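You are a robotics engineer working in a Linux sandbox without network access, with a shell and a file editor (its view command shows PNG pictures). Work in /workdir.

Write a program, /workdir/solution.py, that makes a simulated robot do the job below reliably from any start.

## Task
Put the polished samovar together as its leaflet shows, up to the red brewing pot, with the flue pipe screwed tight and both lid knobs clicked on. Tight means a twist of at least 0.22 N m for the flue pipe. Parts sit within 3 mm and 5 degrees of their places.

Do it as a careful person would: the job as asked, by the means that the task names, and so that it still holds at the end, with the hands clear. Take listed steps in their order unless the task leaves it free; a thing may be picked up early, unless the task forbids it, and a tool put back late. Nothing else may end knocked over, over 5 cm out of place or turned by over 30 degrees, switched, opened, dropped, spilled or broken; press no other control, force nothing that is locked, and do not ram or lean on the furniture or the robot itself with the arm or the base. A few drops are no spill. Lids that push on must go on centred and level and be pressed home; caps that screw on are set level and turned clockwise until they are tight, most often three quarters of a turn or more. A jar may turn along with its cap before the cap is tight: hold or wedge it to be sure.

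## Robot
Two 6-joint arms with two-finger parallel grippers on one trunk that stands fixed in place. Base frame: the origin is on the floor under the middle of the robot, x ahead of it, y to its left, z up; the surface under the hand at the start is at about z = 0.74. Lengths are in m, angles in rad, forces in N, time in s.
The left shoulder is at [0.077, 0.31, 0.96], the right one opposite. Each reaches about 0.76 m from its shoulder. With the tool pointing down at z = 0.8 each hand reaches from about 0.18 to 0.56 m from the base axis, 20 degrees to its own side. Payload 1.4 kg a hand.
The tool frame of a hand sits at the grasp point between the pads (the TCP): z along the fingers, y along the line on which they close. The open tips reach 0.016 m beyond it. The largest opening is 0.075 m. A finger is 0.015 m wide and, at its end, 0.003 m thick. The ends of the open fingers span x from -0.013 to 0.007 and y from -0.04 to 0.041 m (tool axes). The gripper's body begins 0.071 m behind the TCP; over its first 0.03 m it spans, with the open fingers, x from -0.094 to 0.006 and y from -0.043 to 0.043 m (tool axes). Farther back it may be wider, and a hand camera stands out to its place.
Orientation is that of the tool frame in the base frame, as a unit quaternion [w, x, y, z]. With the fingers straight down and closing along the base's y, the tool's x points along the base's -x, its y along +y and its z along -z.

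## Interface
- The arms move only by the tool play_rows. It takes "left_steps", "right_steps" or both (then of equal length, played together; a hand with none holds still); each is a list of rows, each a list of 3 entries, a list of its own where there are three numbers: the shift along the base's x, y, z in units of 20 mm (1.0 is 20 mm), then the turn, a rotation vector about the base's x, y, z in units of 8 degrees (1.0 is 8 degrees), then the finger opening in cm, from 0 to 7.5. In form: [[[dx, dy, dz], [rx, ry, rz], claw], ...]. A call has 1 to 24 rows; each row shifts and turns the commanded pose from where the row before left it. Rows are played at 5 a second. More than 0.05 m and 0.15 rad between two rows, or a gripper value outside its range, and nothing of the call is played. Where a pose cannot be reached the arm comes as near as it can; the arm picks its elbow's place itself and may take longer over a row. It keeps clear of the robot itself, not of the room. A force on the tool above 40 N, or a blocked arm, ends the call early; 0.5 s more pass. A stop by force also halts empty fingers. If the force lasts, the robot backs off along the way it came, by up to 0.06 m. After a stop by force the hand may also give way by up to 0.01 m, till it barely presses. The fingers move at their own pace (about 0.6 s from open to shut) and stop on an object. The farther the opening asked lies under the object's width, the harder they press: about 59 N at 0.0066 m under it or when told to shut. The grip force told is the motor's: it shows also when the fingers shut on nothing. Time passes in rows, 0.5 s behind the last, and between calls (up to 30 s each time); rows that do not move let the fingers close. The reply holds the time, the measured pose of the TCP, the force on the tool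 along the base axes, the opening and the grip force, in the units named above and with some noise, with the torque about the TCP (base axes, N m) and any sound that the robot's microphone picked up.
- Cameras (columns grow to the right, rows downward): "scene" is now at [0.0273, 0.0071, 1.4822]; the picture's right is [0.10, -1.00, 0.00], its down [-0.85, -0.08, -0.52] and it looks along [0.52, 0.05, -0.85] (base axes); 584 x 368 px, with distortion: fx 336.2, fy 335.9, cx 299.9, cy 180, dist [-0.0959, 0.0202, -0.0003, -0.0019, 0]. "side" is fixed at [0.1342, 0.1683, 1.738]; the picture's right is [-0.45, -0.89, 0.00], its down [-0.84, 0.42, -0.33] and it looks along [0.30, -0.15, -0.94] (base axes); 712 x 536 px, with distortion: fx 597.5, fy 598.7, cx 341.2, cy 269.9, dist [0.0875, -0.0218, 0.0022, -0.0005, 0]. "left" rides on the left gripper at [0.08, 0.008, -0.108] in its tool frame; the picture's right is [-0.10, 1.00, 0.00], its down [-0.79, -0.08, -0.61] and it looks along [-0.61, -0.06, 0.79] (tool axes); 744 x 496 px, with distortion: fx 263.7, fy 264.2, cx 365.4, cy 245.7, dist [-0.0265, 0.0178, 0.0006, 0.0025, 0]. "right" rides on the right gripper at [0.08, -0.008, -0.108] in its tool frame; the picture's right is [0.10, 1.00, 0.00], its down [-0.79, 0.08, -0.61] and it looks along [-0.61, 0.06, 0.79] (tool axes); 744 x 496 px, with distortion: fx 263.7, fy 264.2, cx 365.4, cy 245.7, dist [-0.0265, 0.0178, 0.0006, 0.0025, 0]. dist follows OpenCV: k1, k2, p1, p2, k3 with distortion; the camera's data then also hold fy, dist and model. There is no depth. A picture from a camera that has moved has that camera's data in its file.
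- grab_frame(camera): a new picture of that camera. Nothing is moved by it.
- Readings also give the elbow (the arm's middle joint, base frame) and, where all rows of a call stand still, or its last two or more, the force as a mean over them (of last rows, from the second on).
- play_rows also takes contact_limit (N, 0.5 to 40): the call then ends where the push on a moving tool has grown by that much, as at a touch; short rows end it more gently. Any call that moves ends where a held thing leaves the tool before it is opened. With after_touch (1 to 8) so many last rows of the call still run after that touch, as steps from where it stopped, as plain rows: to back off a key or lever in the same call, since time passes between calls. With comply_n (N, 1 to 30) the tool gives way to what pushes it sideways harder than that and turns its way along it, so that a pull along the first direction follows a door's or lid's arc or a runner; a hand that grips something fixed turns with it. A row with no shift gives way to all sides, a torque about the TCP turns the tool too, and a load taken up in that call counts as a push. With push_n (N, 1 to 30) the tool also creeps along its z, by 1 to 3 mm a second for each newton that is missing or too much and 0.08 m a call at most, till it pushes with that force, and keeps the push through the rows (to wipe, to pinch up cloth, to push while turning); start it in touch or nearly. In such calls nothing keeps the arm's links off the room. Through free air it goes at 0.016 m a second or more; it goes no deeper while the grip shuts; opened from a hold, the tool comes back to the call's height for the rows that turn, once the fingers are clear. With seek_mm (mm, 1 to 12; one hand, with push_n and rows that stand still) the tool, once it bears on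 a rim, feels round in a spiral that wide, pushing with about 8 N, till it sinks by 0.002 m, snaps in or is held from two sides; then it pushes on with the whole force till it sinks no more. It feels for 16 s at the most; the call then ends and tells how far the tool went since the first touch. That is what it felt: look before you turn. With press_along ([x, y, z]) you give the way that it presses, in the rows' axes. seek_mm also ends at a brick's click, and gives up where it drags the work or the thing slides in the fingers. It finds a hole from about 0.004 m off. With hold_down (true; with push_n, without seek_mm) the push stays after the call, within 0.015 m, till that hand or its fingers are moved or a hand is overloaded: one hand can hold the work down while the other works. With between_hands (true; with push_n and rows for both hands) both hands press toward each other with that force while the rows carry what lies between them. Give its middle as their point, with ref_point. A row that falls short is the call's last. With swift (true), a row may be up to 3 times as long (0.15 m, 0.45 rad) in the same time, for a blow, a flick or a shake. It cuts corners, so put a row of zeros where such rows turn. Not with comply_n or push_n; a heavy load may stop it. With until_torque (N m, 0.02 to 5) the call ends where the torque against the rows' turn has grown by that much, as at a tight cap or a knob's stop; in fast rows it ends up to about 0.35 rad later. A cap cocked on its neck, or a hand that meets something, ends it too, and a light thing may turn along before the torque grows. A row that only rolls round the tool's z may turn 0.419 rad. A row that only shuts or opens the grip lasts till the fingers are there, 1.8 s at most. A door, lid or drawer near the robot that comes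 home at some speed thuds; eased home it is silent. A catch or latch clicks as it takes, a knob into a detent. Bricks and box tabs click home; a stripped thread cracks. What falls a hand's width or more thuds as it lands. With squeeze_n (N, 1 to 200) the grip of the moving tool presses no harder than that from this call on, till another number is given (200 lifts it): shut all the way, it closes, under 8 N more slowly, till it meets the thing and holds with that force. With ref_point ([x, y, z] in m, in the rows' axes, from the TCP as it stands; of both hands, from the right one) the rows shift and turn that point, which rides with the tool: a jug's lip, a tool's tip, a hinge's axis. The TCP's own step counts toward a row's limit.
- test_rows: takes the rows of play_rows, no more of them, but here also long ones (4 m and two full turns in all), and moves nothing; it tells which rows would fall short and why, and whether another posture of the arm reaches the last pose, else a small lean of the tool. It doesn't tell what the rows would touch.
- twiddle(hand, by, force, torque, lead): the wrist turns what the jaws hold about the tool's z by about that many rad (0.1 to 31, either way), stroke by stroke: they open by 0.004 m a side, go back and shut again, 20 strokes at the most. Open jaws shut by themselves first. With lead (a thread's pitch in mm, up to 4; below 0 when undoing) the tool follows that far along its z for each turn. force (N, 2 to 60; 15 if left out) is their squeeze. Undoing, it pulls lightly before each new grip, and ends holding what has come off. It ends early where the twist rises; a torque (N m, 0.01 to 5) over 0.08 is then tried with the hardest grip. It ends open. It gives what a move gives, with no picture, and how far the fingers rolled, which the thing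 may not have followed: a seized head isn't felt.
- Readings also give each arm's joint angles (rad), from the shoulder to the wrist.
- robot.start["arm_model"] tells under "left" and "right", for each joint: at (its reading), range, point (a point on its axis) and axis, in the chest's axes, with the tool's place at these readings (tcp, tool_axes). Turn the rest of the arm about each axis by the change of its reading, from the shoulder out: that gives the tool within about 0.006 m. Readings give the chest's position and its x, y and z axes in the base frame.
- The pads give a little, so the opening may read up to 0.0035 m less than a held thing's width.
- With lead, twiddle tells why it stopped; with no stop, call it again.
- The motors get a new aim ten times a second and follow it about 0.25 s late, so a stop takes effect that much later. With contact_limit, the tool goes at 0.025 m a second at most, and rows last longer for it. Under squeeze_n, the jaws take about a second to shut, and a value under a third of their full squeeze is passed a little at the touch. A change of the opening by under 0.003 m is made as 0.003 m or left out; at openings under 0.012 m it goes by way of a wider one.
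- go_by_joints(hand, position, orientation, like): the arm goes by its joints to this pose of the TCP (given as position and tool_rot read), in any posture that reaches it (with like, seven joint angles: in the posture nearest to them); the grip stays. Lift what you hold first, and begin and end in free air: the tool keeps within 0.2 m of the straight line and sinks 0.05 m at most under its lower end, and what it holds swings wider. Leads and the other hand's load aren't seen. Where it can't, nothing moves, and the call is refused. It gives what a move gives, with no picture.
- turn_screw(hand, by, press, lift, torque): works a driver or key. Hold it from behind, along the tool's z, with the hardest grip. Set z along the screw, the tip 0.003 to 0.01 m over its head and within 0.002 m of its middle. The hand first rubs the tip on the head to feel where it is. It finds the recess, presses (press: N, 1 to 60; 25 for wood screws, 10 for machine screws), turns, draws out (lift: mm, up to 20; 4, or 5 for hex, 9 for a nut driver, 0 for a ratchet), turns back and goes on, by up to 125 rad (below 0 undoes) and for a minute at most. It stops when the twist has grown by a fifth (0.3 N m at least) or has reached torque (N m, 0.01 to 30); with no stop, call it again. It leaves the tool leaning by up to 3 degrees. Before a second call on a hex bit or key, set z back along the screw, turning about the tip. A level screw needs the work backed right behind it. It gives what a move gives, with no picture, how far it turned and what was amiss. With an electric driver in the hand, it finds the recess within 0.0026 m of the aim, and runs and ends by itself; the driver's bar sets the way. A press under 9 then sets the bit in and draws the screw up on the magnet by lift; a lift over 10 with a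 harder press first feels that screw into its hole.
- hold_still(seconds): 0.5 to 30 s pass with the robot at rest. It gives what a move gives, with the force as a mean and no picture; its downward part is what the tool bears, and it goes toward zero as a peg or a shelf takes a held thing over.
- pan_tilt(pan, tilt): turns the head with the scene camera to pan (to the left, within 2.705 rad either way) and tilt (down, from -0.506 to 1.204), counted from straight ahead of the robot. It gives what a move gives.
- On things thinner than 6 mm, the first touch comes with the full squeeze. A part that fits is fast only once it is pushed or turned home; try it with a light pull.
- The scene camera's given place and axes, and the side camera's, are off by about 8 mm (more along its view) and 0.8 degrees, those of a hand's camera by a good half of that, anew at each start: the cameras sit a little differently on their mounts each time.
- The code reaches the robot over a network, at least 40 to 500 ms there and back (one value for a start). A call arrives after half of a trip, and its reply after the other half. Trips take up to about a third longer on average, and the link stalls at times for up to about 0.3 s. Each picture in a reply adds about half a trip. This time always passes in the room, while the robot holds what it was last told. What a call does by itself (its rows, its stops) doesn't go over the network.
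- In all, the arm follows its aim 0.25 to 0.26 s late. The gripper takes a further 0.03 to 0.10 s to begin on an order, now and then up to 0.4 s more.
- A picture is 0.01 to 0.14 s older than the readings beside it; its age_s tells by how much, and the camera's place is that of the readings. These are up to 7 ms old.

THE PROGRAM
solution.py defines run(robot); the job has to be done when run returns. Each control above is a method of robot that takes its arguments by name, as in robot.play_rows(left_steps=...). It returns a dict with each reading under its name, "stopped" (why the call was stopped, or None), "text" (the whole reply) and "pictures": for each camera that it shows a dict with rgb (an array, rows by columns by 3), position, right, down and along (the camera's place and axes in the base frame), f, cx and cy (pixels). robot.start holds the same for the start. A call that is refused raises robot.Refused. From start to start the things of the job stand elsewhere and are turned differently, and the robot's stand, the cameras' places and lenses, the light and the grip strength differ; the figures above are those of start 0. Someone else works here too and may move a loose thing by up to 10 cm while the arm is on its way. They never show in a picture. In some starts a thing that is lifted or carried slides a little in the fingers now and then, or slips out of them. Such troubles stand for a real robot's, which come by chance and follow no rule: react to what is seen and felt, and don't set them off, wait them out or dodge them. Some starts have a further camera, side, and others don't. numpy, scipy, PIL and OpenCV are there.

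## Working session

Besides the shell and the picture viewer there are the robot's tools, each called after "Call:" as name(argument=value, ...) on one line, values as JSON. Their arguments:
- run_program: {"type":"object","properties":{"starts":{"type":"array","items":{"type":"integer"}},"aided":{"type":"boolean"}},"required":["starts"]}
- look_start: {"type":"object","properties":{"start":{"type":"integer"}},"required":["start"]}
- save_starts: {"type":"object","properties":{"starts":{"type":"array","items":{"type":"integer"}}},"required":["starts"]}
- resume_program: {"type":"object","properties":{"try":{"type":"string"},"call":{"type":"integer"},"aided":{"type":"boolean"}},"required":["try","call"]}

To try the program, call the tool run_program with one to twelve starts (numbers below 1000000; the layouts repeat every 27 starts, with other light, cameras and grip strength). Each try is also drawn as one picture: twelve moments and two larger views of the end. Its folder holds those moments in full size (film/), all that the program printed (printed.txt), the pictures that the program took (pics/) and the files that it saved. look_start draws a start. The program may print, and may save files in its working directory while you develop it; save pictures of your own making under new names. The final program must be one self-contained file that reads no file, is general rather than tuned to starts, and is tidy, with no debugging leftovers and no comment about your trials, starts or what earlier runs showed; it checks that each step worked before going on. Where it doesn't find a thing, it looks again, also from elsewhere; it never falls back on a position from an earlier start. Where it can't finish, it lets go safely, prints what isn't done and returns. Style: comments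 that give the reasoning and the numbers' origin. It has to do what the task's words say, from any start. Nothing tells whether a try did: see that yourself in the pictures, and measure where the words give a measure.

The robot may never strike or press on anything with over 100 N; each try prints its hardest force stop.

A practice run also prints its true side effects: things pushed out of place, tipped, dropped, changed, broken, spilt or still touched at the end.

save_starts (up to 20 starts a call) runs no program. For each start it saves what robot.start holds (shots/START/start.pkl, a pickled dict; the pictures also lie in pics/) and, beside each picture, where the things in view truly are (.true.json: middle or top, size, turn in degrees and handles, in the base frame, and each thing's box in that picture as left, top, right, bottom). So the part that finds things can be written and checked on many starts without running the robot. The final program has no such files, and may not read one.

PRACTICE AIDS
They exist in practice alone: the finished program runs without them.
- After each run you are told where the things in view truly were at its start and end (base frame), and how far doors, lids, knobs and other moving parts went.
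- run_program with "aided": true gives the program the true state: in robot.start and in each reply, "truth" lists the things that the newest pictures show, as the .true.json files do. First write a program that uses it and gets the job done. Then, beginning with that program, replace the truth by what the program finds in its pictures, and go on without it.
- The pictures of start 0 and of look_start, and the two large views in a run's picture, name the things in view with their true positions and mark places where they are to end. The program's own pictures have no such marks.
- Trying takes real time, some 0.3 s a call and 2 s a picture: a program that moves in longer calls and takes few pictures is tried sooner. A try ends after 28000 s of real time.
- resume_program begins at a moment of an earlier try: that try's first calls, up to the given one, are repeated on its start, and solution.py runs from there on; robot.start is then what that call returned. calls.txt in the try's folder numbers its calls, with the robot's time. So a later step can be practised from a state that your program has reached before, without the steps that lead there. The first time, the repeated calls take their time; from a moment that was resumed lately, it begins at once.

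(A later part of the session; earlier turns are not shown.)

```bash
cd /workdir && cat exp/models.py && cat exp/params.json 2>/dev/null || cat params.json; cat tools/mk.py tools/fake.py tmp/p1.py tmp/p2.py tools/lay.py tools/mont.py
```

```text
# parametric models for offline refinement: P(name, initial, sigma)
import json,os
PV=json.load(open('/workdir/exp/params.json')) if os.path.exists('/workdir/exp/params.json') else {}
PINFO={}
_cur=[None]
def P(n,v,s=2.):
    k=_cur[0]+'.'+n;PINFO[k]=(v,s);return PV.get(k,v)
def prof(tag,pts):
    # numbers stay fixed, 1-tuples are free
    return [tuple((P(f'{tag}{i}{"rz"[j]}',c[0]) if isinstance(c,list) else c) for j,c in enumerate(p)) for i,p in enumerate(pts)]
def m_foot():
    R=P('R',60,.1);pr=P('pr',28.5);pz=P('pz',32);br=P('br',21.5);bz=P('bz',39.5);sr=P('sr',4);ch=P('ch',1.5)
    fr=P('fr',45)
    return Shape(Lathe(BRASS,prof('a',[(0,P('z0',10)),(R,P('z0',10)),(R,P('z1',13)),([24],[27]),(24,29),(pr,[30]),(pr,pz),(br,pz),(br,bz-ch),(br-ch,bz),(sr,bz,STEEL),(sr,71,STEEL),(sr-1,72,STEEL),(0,72)])),
      *[Lathe(BLACK,[(0,0),(P('f0',4),0),(P('f1',7),3),(P('f1',7),10),(0,10)],(x*fr,y*fr,0)) for x,y in((1,0),(0,1),(-1,0),(0,-1))])
def m_ring():
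    R=P('R',27,.15);H=P('H',24,.2);r=P('r',22.5);c=P('c',1.5);c2=P('c2',1.5)
    return Shape(Lathe(BRASS,[(r+c,0),(R,0),(R,H),(r+c,H),(r,H-c2),(r,c2)]))
def m_urn():
    R=P('R',60,.3);H=P('H',112,.2);ri=P('ri',55);rb=P('rb',58);fz=P('fz',8);hr=P('hr',5)
    body=Lathe(BRASS,prof('a',[(hr,0),(20,0),(21,P('sz',5)),(P('sr',30),P('sz',5)),([48],[16]),(rb,[34]),(rb,[104]),(R,[108]),(R,H),(P('rt',56),H,TIN),(ri,H-2,TIN),(ri,34,TIN),(45,18,TIN),(28,fz,TIN),(hr,fz,BLACK)]))
    y0=P('y0',21);y1=P('y1',24);zt=P('zt',98);zs=P('zs',90);x0=P('x0',80);x1=P('x1',87);x2=P('x2',91,.3);zb=P('zb',87);zr=P('zr',78);xk=P('xk',72)
    S=[]
    for sx in(-1,1):
        for sy in(-1,1):
            for poly in ([(52,zr),(xk,zb),(xk,zt),(52,zt)],[(xk,zb),(x0,zb),(x0,zt-1.5),(x0-1.5,zt),(xk,zt)],[(x0,zb),(x1,zb),(x1,zs),(x0,zs)],[(x1,zb),(x2,zb),(x2,zt),(x1+1.5,zt),(x1,zt-1.5)]):
                S.append(Hull(BRASS,[(sx*x,sy*y,z) for x,z in poly for y in(y0,y1)]))
    ty=P('ty',88);tz=P('tz',37);tr=P('tr',9);t0=P('t0',26);t1=P('t1',49);th=P('th',5)
    S+=[Lathe(BRASS,[(0,t0),(tr-2,t0),(tr,t0+2),(tr,t1),(P('tc',6),t1),(th,t1-1),(th,t0+3),(0,t0+3)],(0,-ty,0)),
        rod(BRASS,(0,-56,tz),(0,-ty+7,tz),P('pr',4.5)),rod(BRASS,(0,-ty-7,tz),(0,-P('sy',108),P('sz1',37)),P('spr',3.5)),rod(BRASS,(0,-P('sy',108),P('sz1',37)),(0,-P('sy2',111),P('sz2',25)),P('spr2',3))]
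    return Shape(body,*S)
def m_pipe():
    R=P('R',17,.2);H=P('H',136,.3);h=P('h',4.5)
    return Shape(Lathe(STEEL,[(0,20,BLACK),(h,20,BLACK),(h,0),(R,0),(R,H),(P('ri',14.5),H,BLACK),(P('ri',14.5),30,BLACK),(0,30)]))
def m_lid():
    R=P('R',60,.2);H=P('H',26,.3);ri=P('ri',18);rc=P('rc',22);z0=P('z0',5);px=P('px',42)
    return Shape(Lathe(BRASS,prof('a',[(ri,P('zi',11)),(50,4),(50,0),(54,0),(54,z0),(R,z0),(R,P('z1',7)),(rc,P('zc',18)),(rc,H),(ri+P('c',1),H),(ri,H-P('c',1))])),
      *[Lathe(BRASS,[(0,9),(P('br',6),9),(P('br',6),P('bz',13)),(P('pr',2.5),P('bz',13)),(P('pr',2.5),P('pz',21)-.7),(P('pr',2.5)-.7,P('pz',21)),(0,P('pz',21))],(s*px,0,0)) for s in(-1,1)])
def m_knob():
    H=P('H',19,.3)
    return Shape(Lathe(BLACK,prof('a',[(0,0),([6],0),([8],[6]),(P('R',9,.2),[12]),([8],[16.5]),([5],H),(0,H)])))
def m_crown():
    H=P('H',29,.3);R=P('R',30.5,.2);ri=P('ri',18);ro=P('ro',22);fz=P('fz',22)
    return Shape(Lathe(BRASS,prof('a',[(ri+1.5,0),(ro,0),(ro,[15]),([29],[20]),(R,H),([28],H),([26],fz),(ri,fz),(ri,1.5)])))
def m_pot():
    H=P('H',58,.3);rn=P('rn',21);ri=P('ri',17.5);rf=P('rf',24)
    body=Lathe(RED,prof('a',[(0,0),(rf,0),(rf,[7]),([31],[14]),([35],[22]),(P('R',36,.3),[30]),([34],[40]),([29],[48]),(rn,[54]),(rn,P('Hn',57)),(ri,P('Hn',57),TIN),(ri,52,TIN),(32,36,TIN),(30,18,TIN),(20,4,TIN),(0,4)]))
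    sp=prof('s',[([-33],[25]),([-45],[33]),([-51],[47]),([-57],[56])]);rs=[P(f'sr{i}',v) for i,v in enumerate((6.5,5,4,3))]
    hd=prof('h',[([30],[44]),([52],[45]),([59],[40]),([60],[30]),([53],[21]),([33],[18])]);hr=P('hr',3.7)
    return Shape(body,*[rod(RED,(a[0],0,a[1]),(b[0],0,b[1]),r0,r1) for a,b,r0,r1 in zip(sp,sp[1:],rs,rs[1:])],*[rod(RED,(a[0],0,a[1]),(b[0],0,b[1]),hr) for a,b in zip(hd,hd[1:])])
def m_cap():
    H=P('H',29,.3);R=P('R',23,.2);z0=P('z0',6);kr=P('kr',7)
    return Shape(Lathe(RED,prof('a',[(0,0),(16,0),(16,z0),(R,z0),(R,[7.5]),([12],[13]),([4],[15]),([4],[18]),(kr,[21]),(kr,[27]),([4],H),(0,H)])))
def m_key():
    sr=P('sr',4.3);cz=P('cz',19);cr=P('cr',8.5,.2);t=P('t',2.5);lr=P('lr',6.7);lz=P('lz',37);li=P('li',3)
    ring=[(li,-t),(lr,-t),(lr,t),(li,t)]
    return Shape(Lathe(BRASS,[(0,0),(sr-1,0),(sr,1),(sr,cz),(cr,cz),(cr,P('c1',21)),(4,P('c2',23)),(0,P('c2',23))]),box(BRASS,(-P('w',3.5),P('w',3.5)),(-t,t),(22,43)),
       *[Lathe(BRASS,ring,at,EY) for at in ((-(P('W',15.5,.2)-lr),0,lz),(P('W',15.5,.2)-lr,0,lz),(0,0,P('H',55,.3)-lr))])
def m_handle():
    L=P('L',27,.2);pr=P('pr',2.7);b=P('b',19);re=P('re',5.5);R=P('R',8.5,.2);m=P('m',6);r2=P('r2',7.5);m2=P('m2',13,.1)
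    return Shape(Lathe(BLACK,[(0,-L,BRASS),(pr,-L,BRASS),(pr,-b),(re,-b),(r2,-m2),(R,-m),(R,m),(r2,m2),(re,b),(pr,b,BRASS),(pr,L,BRASS),(0,L)]))
def m_holder():
    t=P('t',4);S=[box(WOOD,(-92,92),(-32,32),(0,t)),box(WOOD,(-P('b0',82),-P('b1',42)),(-P('by',20),P('by',20)),(t,26))]
    y0=P('y0',21);y1=P('y1',24);w=P('w',10);g=P('g',3.5);h=P('h',22);s=P('s',14)
    for c in(0,60):
        for sy in(-1,1):
            ys=(sy*y0,sy*y1);S+=[box(WOOD,(c-w,c-g),ys,(t,h)),box(WOOD,(c+g,c+w),ys,(t,h)),box(WOOD,(c-g,c+g),ys,(t,s))]
    return Shape(*S)
KIND={'samovar foot':'foot','vent ring':'ring','samovar urn':'urn','flue pipe':'pipe','samovar lid':'lid','lid knob':'knob','samovar crown':'crown','red brewing pot':'pot','brewing pot lid':'cap','tap key':'key','samovar handle':'handle','polishing holder':'holder'}
def build(k): _cur[0]=k;return globals()['m_'+k]()
def true_pose(t):
    k=KIND[t['name']];R=rot_z(t['yaw']*DEG);c=np.array(t['centre'])
    if k=='handle': return pose(R@rot_x(np.pi/2),c)
    if k=='pipe':
        if t['tilt']<80: return None
        R=R@rot_y(np.pi/2);return pose(R,c-R@[0,0,.068])
    if t['tilt']>1: return None
    c=c-R@{'urn':[0,-.027,0],'pot':[.002,0,0]}.get(k,[0,0,0]);c[2]=t['foot_top_z'][0]
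    return pose(R,c)
{"foot.R": 59.967890815160054, "foot.pr": 29.179538163244985, "foot.pz": 29.085701950596516, "foot.br": 20.780510187565106, "foot.bz": 40.02087672151754, "foot.sr": 4.666620011066851, "foot.ch": 0.3472310526660058, "foot.fr": 46.315395773190964, "foot.z0": 10.723282323976195, "foot.z1": 14.435277858953887, "foot.a3r": 21.709350263144692, "foot.a3z": 27.160176942930413, "foot.a5z": 30.0, "foot.f0": 5.955441521005915, "foot.f1": 7.985280572554551, "ring.R": 26.889263064816532, "ring.H": 24.092809495374933, "ring.r": 23.21179377093623, "ring.c": 1.079848398220057, "ring.c2": 0.1452009770435893, "urn.R": 60.01041960263673, "urn.H": 112.06108962361441, "urn.ri": 56.31793515940398, "urn.rb": 58.50151019637824, "urn.fz": 9.167107146941472, "urn.hr": 5.913564029848892, "urn.sz": 5.178712040499963, "urn.sr": 29.851798881556245, "urn.rt": 56.36967962685244, "urn.a4r": 50.715429939091244, "urn.a4z": 14.46714967681554, "urn.a5z": 38.75065986327601, "urn.a6z": 99.04526837747456, "urn.a7z": 109.48596699867086, "urn.y0": 19.847578944747553, "urn.y1": 22.11597912491943, "urn.zt": 97.7785847413561, "urn.zs": 87.11928324320371, "urn.x0": 77.56073199750013, "urn.x1": 84.56010836164675, "urn.x2": 90.98307127095235, "urn.zb": 81.49746737042759, "urn.zr": 71.32906128940232, "urn.xk": 75.93468340943012, "urn.ty": 86.02452272450209, "urn.tz": 34.33885500780368, "urn.tr": 9.154127246263297, "urn.t0": 22.031688098503036, "urn.t1": 46.83681680156089, "urn.th": 5.673992129701301, "urn.tc": 6.103824265411931, "urn.pr": 4.901939754160354, "urn.sy": 106.48331224062358, "urn.sz1": 32.205745586586254, "urn.spr": 3.2109610961807546, "urn.sy2": 111.22055186817937, "urn.sz2": 19.63377993860562, "urn.spr2": 3.4341263166082205, "pipe.R": 16.924538521857627, "pipe.H": 135.6586054568919, "pipe.h":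 5.0487986864040035, "pipe.ri": 14.231456251448744, "lid.R": 59.96563626339194, "lid.H": 25.312947306904697, "lid.ri": 18.882329502341634, "lid.rc": 21.933282798376084, "lid.z0": 6.094343153665247, "lid.px": 43.610028371184285, "lid.zi": 8.198043143255836, "lid.z1": 7.862503743463248, "lid.zc": 15.555811371288106, "lid.c": -0.43883121736780384, "lid.br": 2.608371094937125, "lid.bz": 12.717958753846307, "lid.pr": 2.043225493035361, "lid.pz": 21.049653756476765, "knob.H": 16.636902015656823, "knob.R": 8.788806744573197, "knob.a1r": 6.465240305902506, "knob.a2r": 8.41483329036492, "knob.a2z": 6.722689200774021, "knob.a3z": 12.529304624736985, "knob.a4r": 8.529611117453708, "knob.a4z": 14.543076510240864, "knob.a5r": 7.912977056648995, "crown.H": 28.314850240921796, "crown.R": 29.55408884965067, "crown.ri": 17.52216902539772, "crown.ro": 22.802671749803988, "crown.fz": 21.587524919728622, "crown.a2z": 16.625964590238958, "crown.a3r": 28.541410738899746, "crown.a3z": 18.395915752216208, "crown.a5r": 29.469990162174117, "crown.a6r": 28.14126461009817, "pot.H": 58.0, "pot.rn": 21.923731945780045, "pot.ri": 18.83259085109391, "pot.rf": 25.36724687868469, "pot.R": 34.80240413778349, "pot.Hn": 57.0957553649679, "pot.a2z": 9.197809253663893, "pot.a3r": 28.219340088315196, "pot.a3z": 10.743951329444087, "pot.a4r": 33.660796377344596, "pot.a4z": 24.612812392362972, "pot.a5z": 30.415153537042947, "pot.a6r": 31.01013337430071, "pot.a6z": 44.055769778258096, "pot.a7r": 29.488308598813358, "pot.a7z": 47.49630751251668, "pot.a8z": 56.75229859909461, "pot.s0r": -35.37728543029995, "pot.s0z": 23.208649494602412, "pot.s1r": -45.590024175221274, "pot.s1z": 30.817088036911965, "pot.s2r": -50.44418890703045, "pot.s2z": 45.98148637454196, "pot.s3r": -57.8328155680376, "pot.s3z": 53.1066983723013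, "pot.sr0": 6.581805105037575, "pot.sr1": 5.361111956701509, "pot.sr2": 3.9958763021032304, "pot.sr3": 3.3864362472505944, "pot.h0r": 30.447016720028365, "pot.h0z": 45.55862190443106, "pot.h1r": 50.46488284740424, "pot.h1z": 48.37552143503617, "pot.h2r": 55.57939366649484, "pot.h2z": 39.906462068102165, "pot.h3r": 55.54720753466278, "pot.h3z": 31.651190166198663, "pot.h4r": 50.41982103078396, "pot.h4z": 25.103472941467853, "pot.h5r": 34.040505560825196, "pot.h5z": 20.572547527185804, "pot.hr": 3.576593679001816, "cap.H": 28.905938384078414, "cap.R": 22.90652332521293, "cap.z0": 7.7165547041771205, "cap.kr": 7.455926901990884, "cap.a4z": 8.231987384818732, "cap.a5r": 13.039399338988359, "cap.a5z": 13.36816122951955, "cap.a6r": 4.296876289435374, "cap.a6z": 13.917532941856328, "cap.a7r": 6.885474601939148, "cap.a7z": 18.72708306470218, "cap.a8z": 24.292139206108484, "cap.a9z": 26.375222766432643, "cap.a10r": 2.5654930336204216, "key.sr": 4.833389374007989, "key.cz": 19.353802210612677, "key.cr": 8.324502045391664, "key.t": 2.2101907367594125, "key.lr": 7.208097311929459, "key.lz": 36.65057937586941, "key.li": 2.459056045727391, "key.c1": 20.175574415295177, "key.c2": 23.107004932832112, "key.w": 4.60931637423915, "key.W": 15.767908527781938, "key.H": 54.44999823529279, "handle.L": 26.678086473198245, "handle.pr": 2.688389953552908, "handle.b": 18.198923915212337, "handle.re": 5.523797486749462, "handle.R": 8.192028922367108, "handle.m": 7.67536685092832, "handle.r2": 7.79846745257334, "handle.m2": 12.98848046765652, "holder.t": 4.3944807525741085, "holder.b0": 87.4738553753665, "holder.b1": 48.14007945045314, "holder.by": 19.757021217635536, "holder.y0": 19.62928705908994, "holder.y1": 23.227565290864774, "holder.w": 11.888295549041473, "holder.g": 3.6597545775056286, "holder.h":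 23.314012476262242, "holder.s": 13.608007013117067}import sys,glob,json
# usage: mk.py [extra files...]
src=''
for f in sorted(glob.glob('/workdir/src/*.py')):
    if f.endswith('e_picture.py') and not glob.glob('/workdir/src/d_shapes.py'):
        m=open('/workdir/exp/models.py').read().split('\n');m[2]='PV='+open('/workdir/exp/params.json').read();src+='\n'.join(m)+'\nSHAPES={k:build(k) for k in KIND.values()}\n'
    src+=open(f).read()
for f in sys.argv[1:]: src+=open(f).read()+'\n'
open('/workdir/solution.py','w').write(src.rstrip()+'\n')
"""Kinematic dry run: python tools/fake.py START"""
import sys,os,pickle;sys.path.insert(0,'/workdir/tools');import lay
os.makedirs('/workdir/tmp/fake',exist_ok=True);os.chdir('/workdir/tmp/fake')
exec(compile(open('/workdir/solution.py').read(),'/workdir/solution.py','exec'))
class Fake:
    class Refused(Exception): pass
    def __init__(s,n):
        s.start=pickle.load(open(f'/workdir/shots/{n}/start.pkl','rb'));s.start['truth']=lay.full(n);s.r={k:v for k,v in s.start.items() if k!='pictures'};s.T={};s.t=0
        for h in SIDES:
            w,x,y,z=s.r[h+'_tool_rot'];s.T[h]=pose(Rotation.from_quat([x,y,z,w]).as_matrix(),s.r[h+'_position'])
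    def play_rows(s,**k):
        for h in SIDES:
            for sh,ro,c in k.get(h+'_steps',[]):
                assert length(sh)*.02<.05 and length(ro)*8*DEG<.15,(sh,ro)
                s.T[h]=pose(rot_of(np.array(ro)*8*DEG)@s.T[h][:3,:3],s.T[h][:3,3]+np.array(sh)*.02);s.r[h+'_grip_width']=max(c/100,D.get('w',0));s.t+=.2
            x,y,z,w=Rotation.from_matrix(s.T[h][:3,:3]).as_quat();s.r[h+'_tool_rot']=[w,x,y,z];s.r[h+'_position']=s.T[h][:3,3];s.r[h+'_mean force']=[0,0,0]
        s.t+=1;return dict(s.r,t=s.t,stopped=None,text='')
Arm.FRICTION=np.zeros(6);Arm.STIFFNESS=Arm.STIFFNESS*1e6;Arm.BACKLASH=0
Eyes.look=lambda s,arm,*w:{t:.7 for t in s.world.things}
hook(Hands,'pick',before=lambda s,t,m:D.update(w=m.grip.width))
if __name__=='__main__': run(Fake(int(sys.argv[1])))
import sys,traceback
__name__='x';exec(open('/workdir/tools/fake.py').read());D['strokes']=1
for n in eval(sys.argv[1]):
    D['moves']=[];t0=time.process_time()
    try: run(Fake(n));r='ok'
    except Setback as e: r='FAIL '+str(e)
    print(n,r,'%.0fs cpu %.0f'%(D['t'],time.process_time()-t0),' '.join(D['moves']),flush=True)
import sys,traceback,collections
__name__='x';exec(open('/workdir/tools/fake.py').read());D['strokes']=1
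def why(space,tool,opening,rise):
    if tool[2,2]>0 or abs(tool[2,1])>.55: return None
    a=space.arm
    for tag,T in(('low',tool),('high',shifted(tool,rise*way_in(tool)))):
        q=a.posture(T)
        if slack(q)<REACH_SLACK: return f'{tag} j{np.argmin(np.minimum(q-JOINT_LOW,JOINT_HIGH-q))+1}'
        g=space.gaps(q,opening,.02);hb=hand_balls(round(opening,3));i=g.argmin()
        if g[i]<TIGHTEST: return f'{tag} gap {g[i]*1e3:.0f} '+(f'{(hb[i,:3]*1e3).round()}@{(apply(T,hb[i,:3])*1e3).round()}' if i<len(hb) else 'limb')
    return 'ok'
hook(Job,'prepare',before=lambda h,t,goals,rise=HOVER,grips=None,depth=0:D.update(prep=(h,t,goals,rise,grips)))
hook(Space,'way_to',before=lambda s,g:D.update(way=(s,g)))
for n in eval(sys.argv[1]):
    D['moves']=[]
    try: run(Fake(n));print(n,'ok')
    except Setback as e:
        print(n,e,D['moves'])
        if 'clear way' in str(e):
            s,g=D['way']
            for q in(s.arm.q,g): print('  ',q,s.arm.frames_at(q)[-1][:3,3]*1e3,'gap',s.gap(q)*1e3,s.arm.held)
            continue
        h,t,goals,rise,grips=D['prep'];P=Planner(t,grips);picks=P.picks(t.pose());print('  at',t.middle()*1e3,'picks',len(picks),'goals',len(goals),goals and goals[0][:3,3]*1e3)
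        for a in h.arms:
            if picks: C=collections.Counter(why(P.spaces[a],G@p.tool,p.grip.opening,rise) for p in picks if p.arm is a for G in goals)
            else: C=collections.Counter(why(P.spaces[a],t.pose()@g.askew@T,g.opening,HOVER) for g in P.grips for T in g.tools)
            print('  ',a.side,[(k,v) for k,v in C.items() if k and 'gap' not in k],sorted([k for k in C if k and 'gap' in k],key=lambda k:-float(k.split()[2]))[:3])
import json,glob,pickle,sys
def truth(s):
    T={}
    for f in glob.glob(f'/workdir/shots/{s}/pics/*.true.json'):
        for t in json.load(open(f))['things']:
            T[(t['name'],tuple(t.get('centre',t.get('top',[]))))]=t
    return sorted(T.values(),key=lambda t:t['name'])
if __name__=='__main__':
  for s in map(int,sys.argv[1:]):
    d=pickle.load(open(f'/workdir/shots/{s}/start.pkl','rb'))
    print('==',s,d['left_position'],d['right_position'],d['chest position'],d['head pan, tilt'],{c:p['rgb'].shape for c,p in d['pictures'].items()})
    for t in truth(s): print('  ',{k:v for k,v in t.items() if k!='box'})
def full(s):
    T={}
    for k in (s%27,s%27+27):
        for t in truth(k): T[(t['name'],round(t['centre'][0],2),round(t['centre'][1],2))]=t
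    return list(T.values())
import cv2,numpy as np,pickle
def mont(ims,cols,out,labels=None):
    H=max(i.shape[0] for i in ims);W=max(i.shape[1] for i in ims)
    M=np.zeros((H*((len(ims)+cols-1)//cols),W*cols,3),np.uint8)
    for k,i in enumerate(ims):
        i=np.ascontiguousarray(i).copy()
        if labels: cv2.putText(i,str(labels[k]),(3,14),0,.5,(255,0,255),1)
        M[k//cols*H:k//cols*H+i.shape[0],k%cols*W:k%cols*W+i.shape[1]]=i
    cv2.imwrite(out,M[...,::-1])
def zoom(i,s): return cv2.resize(i,None,fx=s,fy=s,interpolation=cv2.INTER_CUBIC if s>1 else cv2.INTER_AREA)
def load(run): return pickle.load(open(f'/workdir/runs/{run}/log.pkl','rb'))
```

View /workdir/start0/pics/000_scene.png

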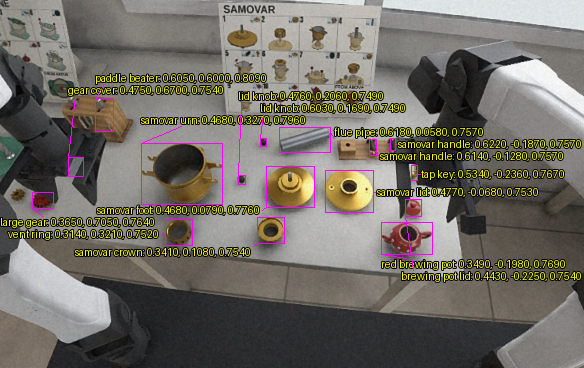

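```bash
cd /workdir && python tools/mk.py exp/dev.py exp/e3.py && wc -l solution.py
```

```text
1773 solution.py
```

Call:
run_program(starts=[0], aided=true)

```text
start 0: the program ran to its end; ended at 1339 s after 833 calls; force stops 0; side effects: none; picture: runs/012_start0/film.png
truly, at the start (base frame, m): samovar foot middle [0.468, 0.079, 0.776], turned -87.0 degrees; vent ring middle [0.314, 0.321, 0.752], turned -174.0 degrees; samovar urn middle [0.468, 0.327, 0.796], turned 89.0 degrees; tap key middle [0.534, -0.236, 0.767], turned -174.0 degrees; samovar handle middle [0.614, -0.128, 0.757], turned -82.0 degrees; samovar handle middle [0.622, -0.187, 0.757], turned -82.0 degrees; samovar lid middle [0.477, -0.068, 0.753], turned -88.0 degrees; samovar crown middle [0.341, 0.108, 0.754], turned 119.0 degrees; red brewing pot middle [0.349, -0.198, 0.769], turned -78.0 degrees; brewing pot lid middle [0.443, -0.225, 0.754], turned -106.0 degrees; flue pipe middle [0.618, 0.058, 0.757], turned -62.0 degrees; lid knob middle [0.603, 0.169, 0.749], turned 15.0 degrees; lid knob middle [0.476, 0.206, 0.749], turned -122.0 degrees; large gear middle [0.365, 0.705, 0.764], turned -90.0 degrees; gear cover middle [0.475, 0.67, 0.754], turned -90.0 degrees; paddle beater middle [0.605, 0.6, 0.809], turned -90.0 degrees
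truly, at the end (base frame, m): samovar foot middle [0.332, 0.032, 0.776], turned -93.0 degrees; vent ring middle [0.332, 0.032, 0.782], turned -77.0 degrees; samovar urn middle [0.303, 0.034, 0.843], turned -92.0 degrees; tap key middle [0.245, 0.036, 0.841], turned -92.0 degrees; samovar handle middle [0.336, 0.113, 0.877], turned -93.0 degrees; samovar handle middle [0.329, -0.047, 0.877], turned -92.0 degrees; samovar lid middle [0.332, 0.032, 0.906], turned -91.0 degrees; samovar crown middle [0.332, 0.032, 0.933], turned 73.0 degrees; red brewing pot middle [0.333, 0.033, 0.97], turned -93.0 degrees; brewing pot lid middle [0.333, 0.033, 1.006], turned -48.0 degrees; flue pipe middle [0.332, 0.032, 0.866], turned 167.0 degrees; lid knob middle [0.333, 0.076, 0.916], turned -47.0 degrees; lid knob middle [0.331, -0.012, 0.916], turned -167.0 degrees; large gear middle [0.365, 0.705, 0.764], turned -90.0 degrees; gear cover middle [0.475, 0.67, 0.754], turned -90.0 degrees
the lid knob is not seen
```

View /workdir/runs/012_start0/film.png

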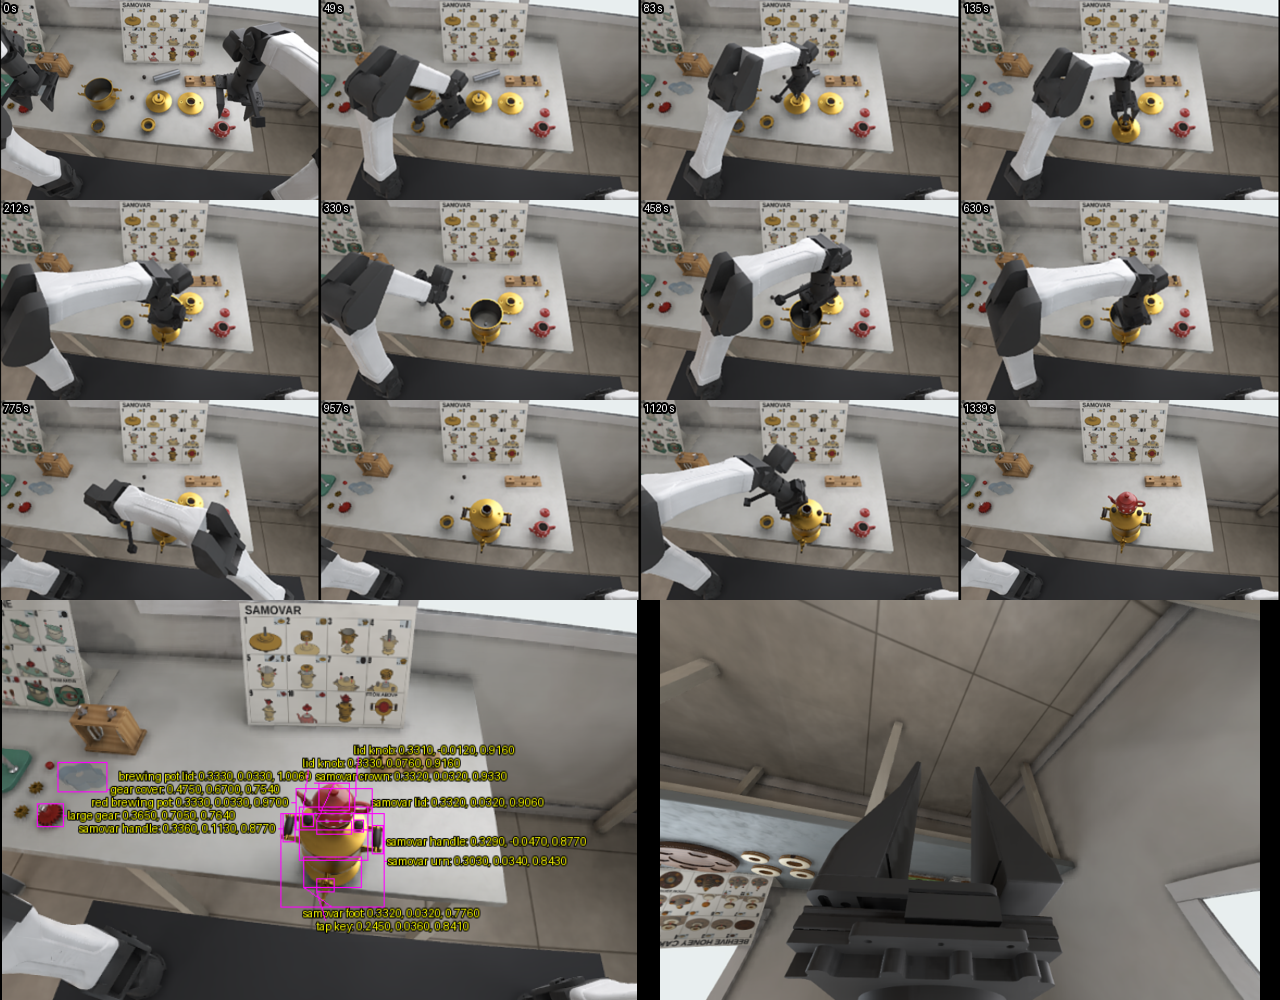

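```bash
cd /workdir/runs/012_start0 && wc log.txt && grep -v -e glide -e "  way" -e "  opening" -e "look" log.txt | cut -c1-220
```

```text
  683 11739 63985 log.txt
[0 0s] missing []
[2 0s] === STATE foot cpu 1
[2 0s] MOVE crown left cost 0.3 tilt 0 w 61 from [341. 108.] to [338.9 202.9 740. ]
[37 56s] MOVE foot left cost 0.1 tilt 12 w 9 from [468.3  78.9] to [338.2  30.  740. ]
[70 106s] === STATE ring cpu 5
[70 106s] MOVE ring left cost 1.1 tilt 15 w 54 from [314.8 321.5] to [334.3  33.5 772.6]
[99 152s] lowered miss [ 0.6  0.7 -2.8] force [-0.8  0.3  0.2] [-0.03, 0.09, -0.02]
[101 155s] press 9 miss [ 2.1  1.  -4.9] force [-1.2  0.4  7.4] [-0.08, -0.11, 0.03]
[103 158s] eased miss [ 0.1  0.9 -2.9] force [-0.2 -0.1 -1.5] [0.02, 0.02, -0.02]
[113 171s] === STATE clear cpu 6
[113 171s] === STATE urn cpu 7
[113 171s] MOVE urn left cost 0.4 tilt 15 w 3 from [440.1 327.8] to [334.6  32.8 791.1]
[147 227s] lowered miss [-1.5  0.5 -6.1] force [-1.1  0.9 -0.3] [-0.02, -0.01, -0.02]
[149 230s] press 9 miss [-3.   0.4 -6.8] force [-0.2  0.2  4.3] [-0.01, -0.14, -0.02]
[151 234s] eased miss [-1.6  0.8 -6.2] force [-1.2  1.6 -1.4] [0.01, 0.12, -0.07]
[158 242s] === STATE stand cpu 10
[158 242s] MOVE pipe left cost 3.8 tilt 137 w 34 from [618.5  58.1] to [394.4 369.9 756.9]
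[188 292s] MOVE pipe left cost 1.9 tilt 70 w 34 from [430.2 311.6] to [433.5 337.4 740. ]
[221 343s] === STATE pipe cpu 13
[221 343s] MOVE pipe left cost 0.9 tilt 0 w 34 from [437.9 335.4] to [334.4  32.8 800.2]
[256 398s] lowered miss [-0.2  0.   5.2] force [ 0.1 -0.3  2.2] [0.25, 0.21, -0.01]
[257 399s] screw 0.2 [-0.6  0.  -0.4] z 805.0 0.014 [-3.2, 2.5, 3.2] [0.44, 0.26, 0.12]
[258 401s] screw 0.4 [-0.6  0.3 -0. ] z 805.0 0.018 [-1.3, 1.8, 4.8] [0.4, 0.32, 0.06]
[259 402s] screw 0.6 [-0.6  0.2  0.1] z 805.1 0.013 [-0.3, 0.2, 4.4] [0.22, 0.08, 0.11]
[260 404s] screw 0.8 [-0.6  0.5 -0.2] z 804.9 0.015 [-2.1, 2.2, 3.7] [0.2, 0.11, 0.08]
[261 405s] screw 1.0 [-0.4  0.2  0.1] z 805.0 0.007 [-4.1, 6.2, 0.9] [-0.19, -0.13, 0.1]
[262 406s] screw 1.2 [-0.3  0.6  0.1] z 805.1 0.012 [0.6, 0.6, 5.0] [0.25, 0.1, 0.09]
[263 408s] screw 1.4 [-0.4  0.6 -0.1] z 804.9 0.012 [-2.0, 3.5, 3.6] [0.07, -0.06, 0.12]
[264 410s] screw 1.6 [0.  0.6 0.5] z 805.4 0.014 [2.6, -0.3, 5.2] [-0.1, -0.19, 0.07]
[265 411s] screw 1.8 [ 0.3  0.6 -0.1] z 805.3 0.012 [0.9, -0.1, 3.6] [0.16, -0.16, 0.11]
[266 412s] screw 2.0 [0.7 0.6 0.2] z 805.5 0.011 [2.8, -1.8, 4.8] [-0.14, -0.17, 0.06]
[267 414s] screw 2.2 [ 0.7  0.5 -0.3] z 805.2 0.013 [0.5, 0.4, 2.4] [-0.18, -0.4, 0.11]
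[268 415s] screw 2.4 [1.  0.7 0.2] z 805.4 0.012 [3.0, -1.4, 5.0] [-0.18, 0.0, 0.05]
[269 416s] screw 2.6 [ 1.2  0.4 -0. ] z 805.4 0.007 [2.9, -4.3, 6.1] [0.28, 0.1, 0.1]
[270 418s] screw 2.8 [ 1.4  0.3 -0. ] z 805.4 0.013 [3.2, -2.3, 5.1] [-0.08, 0.1, 0.09]
[271 419s] screw 3.0 [ 1.1  0.5 -0.1] z 805.3 -0.003 [2.8, -0.7, 3.5] [0.32, 0.4, 0.13]
[272 421s] screw 3.2 [ 1.8  0.1 -0.3] z 805.0 0.01 [3.7, -2.4, 5.8] [0.13, 0.29, 0.07]
[273 421s] [('samovar foot', -91.0), ('samovar urn', -90.0), ('flue pipe', 4.0)]
[285 445s] screw 3.4 [ 1.5 -0.4 -1. ] z 801.6 0.015 [-2.0, 0.9, 4.2] [0.16, 0.06, 0.07]
[286 447s] screw 3.6 [ 1.5 -0.9 -0.3] z 801.3 0.014 [-3.3, 3.5, 2.8] [0.01, -0.23, 0.09]
[287 448s] screw 3.8 [ 1.7 -0.9 -0.1] z 801.3 0.017 [-2.8, 4.0, 3.2] [-0.08, -0.04, 0.09]
[288 450s] screw 4.0 [ 1.5 -1.1  0.1] z 801.4 0.021 [-1.4, 1.9, 3.9] [0.42, 0.3, 0.07]
[289 451s] screw 4.2 [ 1.8 -0.9 -0.3] z 801.1 0.019 [-1.4, 3.3, 3.4] [0.12, 0.2, 0.13]
[290 452s] screw 4.4 [ 1.3 -1.2  0.2] z 801.3 0.019 [-0.4, -0.2, 4.9] [0.53, 0.2, 0.1]
[291 454s] screw 4.6 [ 1.5 -1.9 -0.3] z 801.0 0.015 [-2.7, 2.8, 4.2] [0.26, 0.08, 0.08]
[292 455s] screw 4.8 [ 1.5 -2.2 -0. ] z 801.0 0.016 [-0.9, 2.1, 4.8] [0.3, 0.15, 0.07]
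[293 456s] screw 5.0 [ 1.5 -1.9 -0.2] z 800.8 0.012 [-2.2, 1.5, 3.9] [0.27, 0.05, 0.11]
[294 458s] screw 5.2 [ 1.8 -2.   0.1] z 801.0 0.009 [0.4, 2.0, 6.4] [-0.2, -0.08, 0.12]
[295 459s] screw 5.4 [ 1.2 -2.2  0.4] z 801.4 0.012 [4.9, -3.5, 7.2] [0.08, 0.27, 0.1]
[296 461s] screw 5.6 [ 1.3 -2.2  0. ] z 801.4 0.01 [3.5, -3.3, 6.2] [-0.04, 0.15, 0.09]
[297 462s] screw 5.8 [ 0.9 -2.1 -0.1] z 801.3 0.007 [0.8, 0.4, 3.9] [0.04, 0.39, 0.12]
[298 464s] screw 6.0 [ 1.  -2.2  0.3] z 801.6 0.011 [1.7, -2.3, 6.3] [-0.06, 0.05, 0.09]
[299 465s] screw 6.2 [ 0.4 -2.3 -0. ] z 801.6 0.005 [7.0, -5.8, 5.8] [0.32, 0.47, 0.07]
[300 466s] screw 6.4 [ 0.8 -2.5 -0.2] z 801.4 0.009 [2.3, -1.8, 4.8] [-0.33, -0.08, 0.05]
[301 468s] screw 6.6 [ 0.5 -2.2  0.1] z 801.6 0.013 [-0.1, 0.3, 3.4] [-0.38, -0.3, 0.1]
[302 469s] screw 6.8 [ 0.3 -2.1  0.2] z 801.8 0.007 [2.6, -2.7, 4.0] [-0.08, -0.16, 0.08]
[303 471s] screw 7.0 [ 0.1 -2.4 -0.3] z 801.5 0.004 [3.5, -2.7, 5.4] [-0.06, 0.19, 0.05]
[304 471s] [('samovar foot', -91.0), ('samovar urn', -90.0), ('flue pipe', 146.0)]
[316 495s] screw 7.2 [ 1.4 -0.5 -1.2] z 800.5 0.021 [-0.9, 0.7, 4.5] [0.13, 0.29, 0.08]
[317 497s] screw 7.4 [ 1.1 -1.  -0.3] z 800.1 0.023 [-0.9, 0.8, 5.0] [0.39, 0.32, 0.07]
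[318 498s] screw 7.6 [ 1.7 -1.  -0.4] z 799.7 0.014 [-5.2, 3.5, 3.9] [0.0, -0.17, 0.13]
[319 500s] screw 7.8 [ 1.4 -1.2  0.1] z 799.8 0.024 [-1.3, 0.7, 4.2] [0.48, 0.25, 0.1]
[320 501s] screw 8.0 [ 1.7 -1.2  0. ] z 799.8 0.013 [-2.7, 2.8, 3.0] [0.18, -0.02, 0.09]
[321 502s] screw 8.2 [ 1.5 -1.5 -0.1] z 799.7 0.011 [-3.7, 3.9, 2.9] [-0.03, -0.06, 0.13]
[322 504s] screw 8.4 [ 1.6 -1.7  0.1] z 799.8 0.012 [-1.8, 1.3, 4.0] [-0.09, -0.14, 0.11]
[323 505s] screw 8.6 [ 1.7 -1.6 -0.3] z 799.5 0.01 [-5.5, 5.5, 2.9] [-0.12, -0.13, 0.07]
[324 506s] screw 8.8 [ 1.2 -2.  -0. ] z 799.5 0.012 [0.1, 0.4, 5.9] [0.19, 0.01, 0.1]
[325 508s] screw 9.0 [ 1.5 -1.8  0.1] z 799.6 0.01 [2.8, -3.4, 8.6] [-0.07, 0.05, 0.13]
[326 510s] screw 9.2 [ 1.2 -2.   0.4] z 800.0 0.012 [3.5, -2.2, 6.6] [0.08, 0.07, 0.08]
[327 511s] screw 9.4 [ 1.4 -2.1 -0.1] z 800.0 0.015 [1.2, -1.6, 4.2] [-0.17, -0.01, 0.09]
[328 512s] screw 9.6 [ 1.4 -2.2  0.1] z 800.1 0.005 [3.8, -3.8, 6.7] [0.11, 0.13, 0.12]
[329 514s] screw 9.8 [ 1.2 -2.3  0. ] z 800.1 0.009 [2.6, -1.5, 5.5] [-0.14, -0.13, 0.1]
[330 515s] screw 10.0 [ 0.8 -2.3 -0.1] z 800.0 0.005 [3.5, -3.7, 6.6] [0.12, 0.17, 0.1]
[331 516s] screw 10.2 [ 0.8 -2.2  0. ] z 800.0 0.006 [2.0, -2.7, 5.9] [-0.23, -0.12, 0.07]
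[332 518s] screw 10.4 [ 0.7 -2.2 -0.2] z 799.8 0.014 [2.0, -2.8, 4.3] [-0.29, -0.2, 0.06]
[333 519s] screw 10.6 [ 0.5 -2.2  0.1] z 799.9 0.007 [3.2, -2.7, 5.0] [-0.07, 0.11, 0.05]
[334 521s] screw 10.8 [ 0.4 -1.9  0. ] z 799.9 0.006 [3.6, -4.3, 4.9] [0.19, 0.17, 0.06]
[335 521s] [('samovar foot', -91.0), ('samovar urn', -90.0), ('flue pipe', -75.0)]
[346 545s] screw 11.0 [ 1.  -0.8 -1.8] z 798.6 0.017 [-3.7, 2.7, 2.4] [-0.05, -0.25, 0.06]
[347 547s] screw 11.2 [ 1.6 -0.6 -0. ] z 798.6 0.026 [-2.4, 4.8, 2.1] [-0.1, -0.04, 0.07]
[348 548s] screw 11.4 [ 2.  -0.4 -0.1] z 798.4 0.025 [-1.5, 2.1, 3.4] [0.33, 0.43, 0.03]
[349 550s] screw 11.6 [ 2.  -0.9 -0.1] z 798.3 0.024 [0.9, 1.4, 6.6] [0.43, 0.49, 0.11]
[350 551s] screw 11.8 [ 2.2 -1.5 -0.2] z 798.1 0.016 [-2.2, 4.2, 2.2] [0.14, -0.02, 0.07]
[351 553s] screw 12.0 [ 1.9 -2.  -0.2] z 797.9 0.017 [-1.7, 1.4, 3.8] [0.46, 0.2, 0.07]
[352 554s] screw 12.2 [ 1.9 -2.2 -0.1] z 797.7 0.012 [-2.5, 3.1, 2.0] [0.39, 0.08, 0.09]
[353 555s] screw 12.4 [ 1.8 -2.6 -0.2] z 797.6 0.018 [-2.0, 2.4, 3.9] [0.36, 0.1, 0.07]
[354 557s] screw 12.6 [ 1.9 -2.9  0.2] z 797.8 0.017 [-2.5, 3.0, 3.2] [0.15, 0.05, 0.07]
[355 558s] screw 12.8 [ 1.7 -3.1 -0.2] z 797.6 0.015 [-2.1, 3.0, 4.4] [-0.1, -0.12, 0.09]
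[356 560s] screw 13.0 [ 1.6 -2.9  0.4] z 798.0 0.008 [4.1, -3.3, 6.4] [0.01, 0.2, 0.09]
[357 561s] screw 13.2 [ 1.1 -3.3  0. ] z 798.0 0.008 [3.8, -2.6, 5.9] [0.0, -0.08, 0.09]
[358 563s] screw 13.4 [ 0.7 -3.6  0.1] z 798.1 0.014 [3.1, -2.8, 4.6] [-0.16, -0.12, 0.1]
[359 564s] screw 13.6 [ 0.5 -3.6 -0.2] z 798.0 0.012 [-0.2, -0.2, 2.2] [-0.12, -0.39, 0.08]
[360 566s] screw 13.8 [-0.1 -3.3 -0.2] z 797.8 0.0 [1.2, 0.1, 2.4] [0.28, 0.26, 0.09]
[361 567s] screw 14.0 [ 0.  -3.4  0.1] z 797.9 0.004 [2.2, -3.8, 5.9] [0.3, 0.28, 0.05]
[362 568s] screw 14.2 [-0.4 -3.2  0.2] z 798.1 0.002 [5.3, -3.7, 6.9] [0.15, 0.51, 0.05]
[363 570s] screw 14.4 [-1.1 -3.3  0.2] z 798.3 0.003 [5.3, -5.8, 5.8] [0.39, 0.45, 0.09]
[364 571s] screw 14.6 [-0.9 -2.7 -0.4] z 797.9 0.0 [3.6, -2.9, 5.5] [0.38, 0.4, 0.04]
[365 571s] [('samovar foot', -91.0), ('samovar urn', -90.0), ('flue pipe', 71.0)]
[378 597s] screw 14.8 [ 1.3 -0.7 -1.2] z 798.3 0.008 [0.0, -1.1, 3.7] [-0.01, -0.24, 0.04]
[379 599s] screw 15.0 [ 1.3 -0.7 -0.2] z 798.0 0.028 [-1.0, 2.0, 5.1] [0.31, 0.31, 0.06]
[380 600s] screw 15.2 [ 1.7 -0.8  0.2] z 798.2 0.021 [2.1, -1.3, 7.8] [0.45, 0.41, 0.09]
[381 602s] screw 15.4 [ 2. -1.  0.] z 798.2 0.024 [3.4, -1.9, 8.5] [0.49, 0.49, 0.09]
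[382 603s] screw 15.6 [ 1.8 -1.4 -0.3] z 797.9 0.025 [-3.3, 4.0, 3.6] [0.11, 0.01, 0.07]
[383 605s] screw 15.8 [ 1.8 -2.1 -0. ] z 797.9 0.02 [-2.6, 1.5, 4.1] [0.46, 0.22, 0.06]
[384 606s] screw 16.0 [ 1.9 -2.3  0. ] z 797.9 0.022 [0.0, 0.8, 6.3] [0.4, 0.18, 0.06]
[385 608s] screw 16.2 [ 1.7 -2.7 -0.2] z 797.6 0.011 [-3.6, 3.4, 2.6] [0.15, -0.16, 0.12]
[386 609s] screw 16.4 [ 1.8 -2.7  0. ] z 797.7 0.011 [-2.5, 4.1, 3.5] [-0.1, -0.15, 0.09]
[387 610s] screw 16.6 [ 1.3 -3.4  0.1] z 797.8 0.01 [2.1, -0.6, 6.5] [-0.06, -0.09, 0.1]
[388 612s] screw 16.8 [ 1.2 -3.3  0.1] z 797.9 0.009 [4.1, -4.7, 6.6] [0.09, 0.13, 0.08]
[389 613s] screw 17.0 [ 0.5 -3.4 -0.1] z 797.8 0.012 [-2.1, 1.5, 2.8] [-0.08, -0.34, 0.12]
[390 615s] screw 17.2 [ 0.5 -3.7  0.2] z 798.0 0.012 [2.9, -3.8, 6.4] [0.16, 0.05, 0.06]
[391 616s] screw 17.4 [-0.  -3.8 -0.1] z 797.9 0.006 [3.6, -4.6, 5.9] [0.08, 0.13, 0.09]
[392 617s] screw 17.6 [-0.1 -3.7  0.2] z 798.1 0.004 [4.1, -4.6, 6.6] [0.16, 0.47, 0.06]
[393 619s] screw 17.8 [-0.7 -3.2 -0.4] z 797.7 0.013 [0.5, -0.5, 2.6] [-0.25, -0.02, 0.11]
[394 620s] screw 18.0 [-0.8 -3.4  0.1] z 797.8 0.005 [3.6, -3.1, 6.4] [0.09, 0.53, 0.04]
[395 622s] screw 18.2 [-1.  -3.2 -0.3] z 797.6 0.005 [3.6, -3.3, 6.8] [-0.18, 0.08, 0.07]
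[396 623s] screw 18.4 [-1.  -2.8  0. ] z 797.6 0.007 [2.3, -3.9, 5.4] [-0.06, 0.1, 0.03]
[397 623s] [('samovar foot', -91.0), ('samovar urn', -90.0), ('flue pipe', -145.0)]
[407 645s] screw 18.6 [ 1.2 -0.3 -1.4] z 797.4 0.019 [-2.5, -0.1, 3.3] [0.22, 0.22, 0.04]
[408 647s] screw 18.8 [ 1.3 -0.5 -0.3] z 797.0 0.02 [-1.2, 2.1, 4.6] [0.04, 0.2, 0.07]
[409 648s] screw 19.0 [ 1.4 -0.9  0. ] z 797.0 0.035 [0.3, -1.6, 5.6] [0.45, 0.24, 0.15]
[410 650s] screw 19.2 [ 0.1 -1.7 -0.3] z 796.7 0.046 [-1.6, 1.6, 5.0] [0.46, 0.24, 0.3]
[411 651s] screw 19.4 [ 0.2 -2.1 -0.1] z 796.7 0.066 [-2.0, 1.9, 4.0] [0.34, 0.17, 0.45]
[412 651s] [('samovar foot', -93.0), ('samovar urn', -92.0), ('flue pipe', 167.0)]
[414 655s] eased miss [-1.  -0.7 -1.5] force [ 2.1 -1.6  1.7] [0.16, 0.22, -0.04]
[422 665s] === STATE handle1 cpu 18
[422 665s] MOVE handle right cost 4.2 tilt 62 w 17 from [ 622. -187.] to [328.4 -47.3 879.8]
[449 715s] lowered miss [-1.4  0.4 -2.6] force [-0.1 -0.   2.8] [0.0, 0.04, 0.01]
[451 718s] press 4 miss [-1.4  0.3 -2.7] force [1.2 0.6 4.9] [-0.05, 0.19, 0.04]
[453 722s] eased miss [-0.7  0.3 -1.7] force [1.2 1.2 0.7] [-0.04, 0.04, -0.03]
[459 728s] === STATE handle2 cpu 20
[459 728s] MOVE handle right cost 8.7 tilt 47 w 17 from [ 614.1 -128.1] to [336.3 114.6 880. ]
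[500 792s] lowered miss [-1.2  0.8 -3.7] force [0.2 0.3 3. ] [-0.02, 0.03, 0.02]
[502 795s] press 4 miss [-1.6  0.8 -3.4] force [1.  3.4 4.8] [-0.13, 0.08, 0.04]
[504 798s] eased miss [-1.1  0.8 -2.1] force [1.4 5.1 1.3] [-0.09, 0.08, 0.03]
[510 806s] === STATE key cpu 23
[510 806s] MOVE key right cost 2.9 tilt 0 w 31 from [ 534.3 -236.1] to [246.7  38.3 814. ]
[540 858s] lowered miss [-0.1  0.2 -0.1] force [0.  0.8 2.5] [-0.06, 0.06, -0.01]
[542 861s] press 4 miss [-0.6 -0.2 -0.4] force [0.1 0.3 2.6] [-0.02, 0.01, 0.01]
[544 864s] eased miss [0.3 0.7 0.7] force [1.1 2.8 0.4] [-0.04, 0.03, -0.02]
[552 874s] === STATE lid cpu 26
[552 874s] MOVE lid right cost 0.8 tilt 24 w 44 from [476.5 -67.9] to [332.4  33.9 892.5]
[588 933s] lowered miss [-0.  -0.3 -0.7] force [-0.6 -1.   1.4] [0.08, 0.05, -0.01]
[590 936s] press 9 miss [-1.  -0.5 -1.6] force [0.6 0.8 7.8] [0.0, 0.12, 0.03]
[592 940s] eased miss [ 0.3 -0.3 -0.6] force [-1.2 -1.8 -1. ] [0.1, -0.01, 0.04]
[600 950s] === STATE knob1 cpu 29
[600 950s] MOVE knob left cost 1.0 tilt 12 w 18 from [477.1 206.1] to [330.7 -10.  906.5]
[629 1004s] lowered miss [0.4 0.5 1.4] force [ 0.  -0.2  3.1] [0.02, -0.02, 0.0]
[631 1007s] press 8 miss [0.1 0.7 0.7] force [ 1.5 -1.8  8.4] [0.01, 0.02, 0.0]
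[632 1009s] SOUND heard: snap ['stopped', 'text', 't', 'chest position', 'chest axes', 'head pan, tilt', 'heard', 'truth', 'pictures']
[633 1010s] press 14 miss [ 0.1  1.  -1.1] force [-0.9  1.3  9.8] [-0.08, -0.06, -0.02]
[635 1014s] press 20 miss [-0.2  1.1 -1.6] force [ 0.4 -0.4 15.3] [-0.03, -0.02, 0.01]
[637 1017s] press 26 miss [-0.5  1.4 -2.4] force [-0.2  0.2 20.3] [-0.06, -0.07, 0.02]
[639 1022s] eased miss [0.8 0.4 1.6] force [ 0.5 -0.6 -1.7] [-0.03, -0.04, 0.0]
[646 1030s] === STATE knob2 cpu 31
[646 1030s] MOVE knob left cost 1.4 tilt 34 w 18 from [602.9 169.5] to [333.9  77.1 906.3]
[686 1092s] lowered miss [0.  0.4 0.6] force [-0.9  0.3  1.3] [-0.09, -0.06, 0.01]
[688 1096s] press 8 miss [-1.3  0.7 -0.3] force [ 0.4 -0.4  6.5] [-0.07, -0.05, 0.0]
[689 1098s] SOUND heard: snap ['stopped', 'text', 't', 'chest position', 'chest axes', 'head pan, tilt', 'heard', 'truth', 'pictures']
[690 1100s] press 14 miss [-1.7  2.5 -2.7] force [-1.1  0.7 11.7] [-0.14, -0.09, 0.0]
[692 1104s] press 20 miss [-3.   3.1 -3.2] force [ 0.4 -1.1 15.6] [-0.05, -0.04, 0.03]
[694 1107s] press 26 miss [-4.6  4.5 -5.9] force [-0.  -0.7 18.6] [-0.21, -0.12, 0.0]
[696 1114s] eased miss [0.2 0.2 0.4] force [ 0.8 -0.3 -1.3] [-0.03, -0.02, -0.03]
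[703 1122s] === STATE crown cpu 34
[703 1122s] MOVE crown left cost 0.3 tilt 12 w 61 from [344.3 200.4] to [332.2  33.5 919.5]
[734 1172s] lowered miss [-0.3  0.6  0.9] force [ 0.7 -0.7  2.6] [0.03, 0.07, 0.02]
[736 1175s] press 9 miss [-0.6  0.6  0.2] force [ 0.5 -0.8  7. ] [0.09, 0.12, 0.04]
[738 1178s] eased miss [-0.   0.5  1.3] force [ 0.4 -0.2 -0.6] [-0.01, 0.01, 0.02]
[748 1191s] === STATE pot cpu 36
[748 1191s] MOVE pot right cost 0.7 tilt 24 w 72 from [ 348.5 -197.8] to [331.1  33.4 941.4]
[779 1248s] lowered miss [1.2 0.5 0.6] force [-0.6 -0.8  1.1] [-0.02, -0.07, -0.03]
[781 1252s] press 9 miss [ 0.5 -0.2 -0.3] force [-0.3  0.2  6.3] [-0.1, -0.04, -0.04]
[783 1256s] eased miss [1.7 0.4 0.7] force [-1.2 -1.1  0.8] [-0.03, 0.0, -0.01]
[793 1267s] === STATE cap cpu 39
[793 1267s] MOVE cap right cost 0.7 tilt 34 w 15 from [ 442.6 -224.6] to [332.5  32.2 994. ]
[821 1315s] lowered miss [ 0.7  0.9 -2.4] force [0.2 0.3 1.9] [0.0, 0.02, 0.0]
[823 1319s] press 9 miss [-0.2  0.8 -3.8] force [0.2 0.7 7. ] [-0.03, 0.06, -0.01]
[825 1324s] eased miss [1.5 1.  0.1] force [1.6 2.4 1. ] [-0.01, 0.0, 0.0]
```

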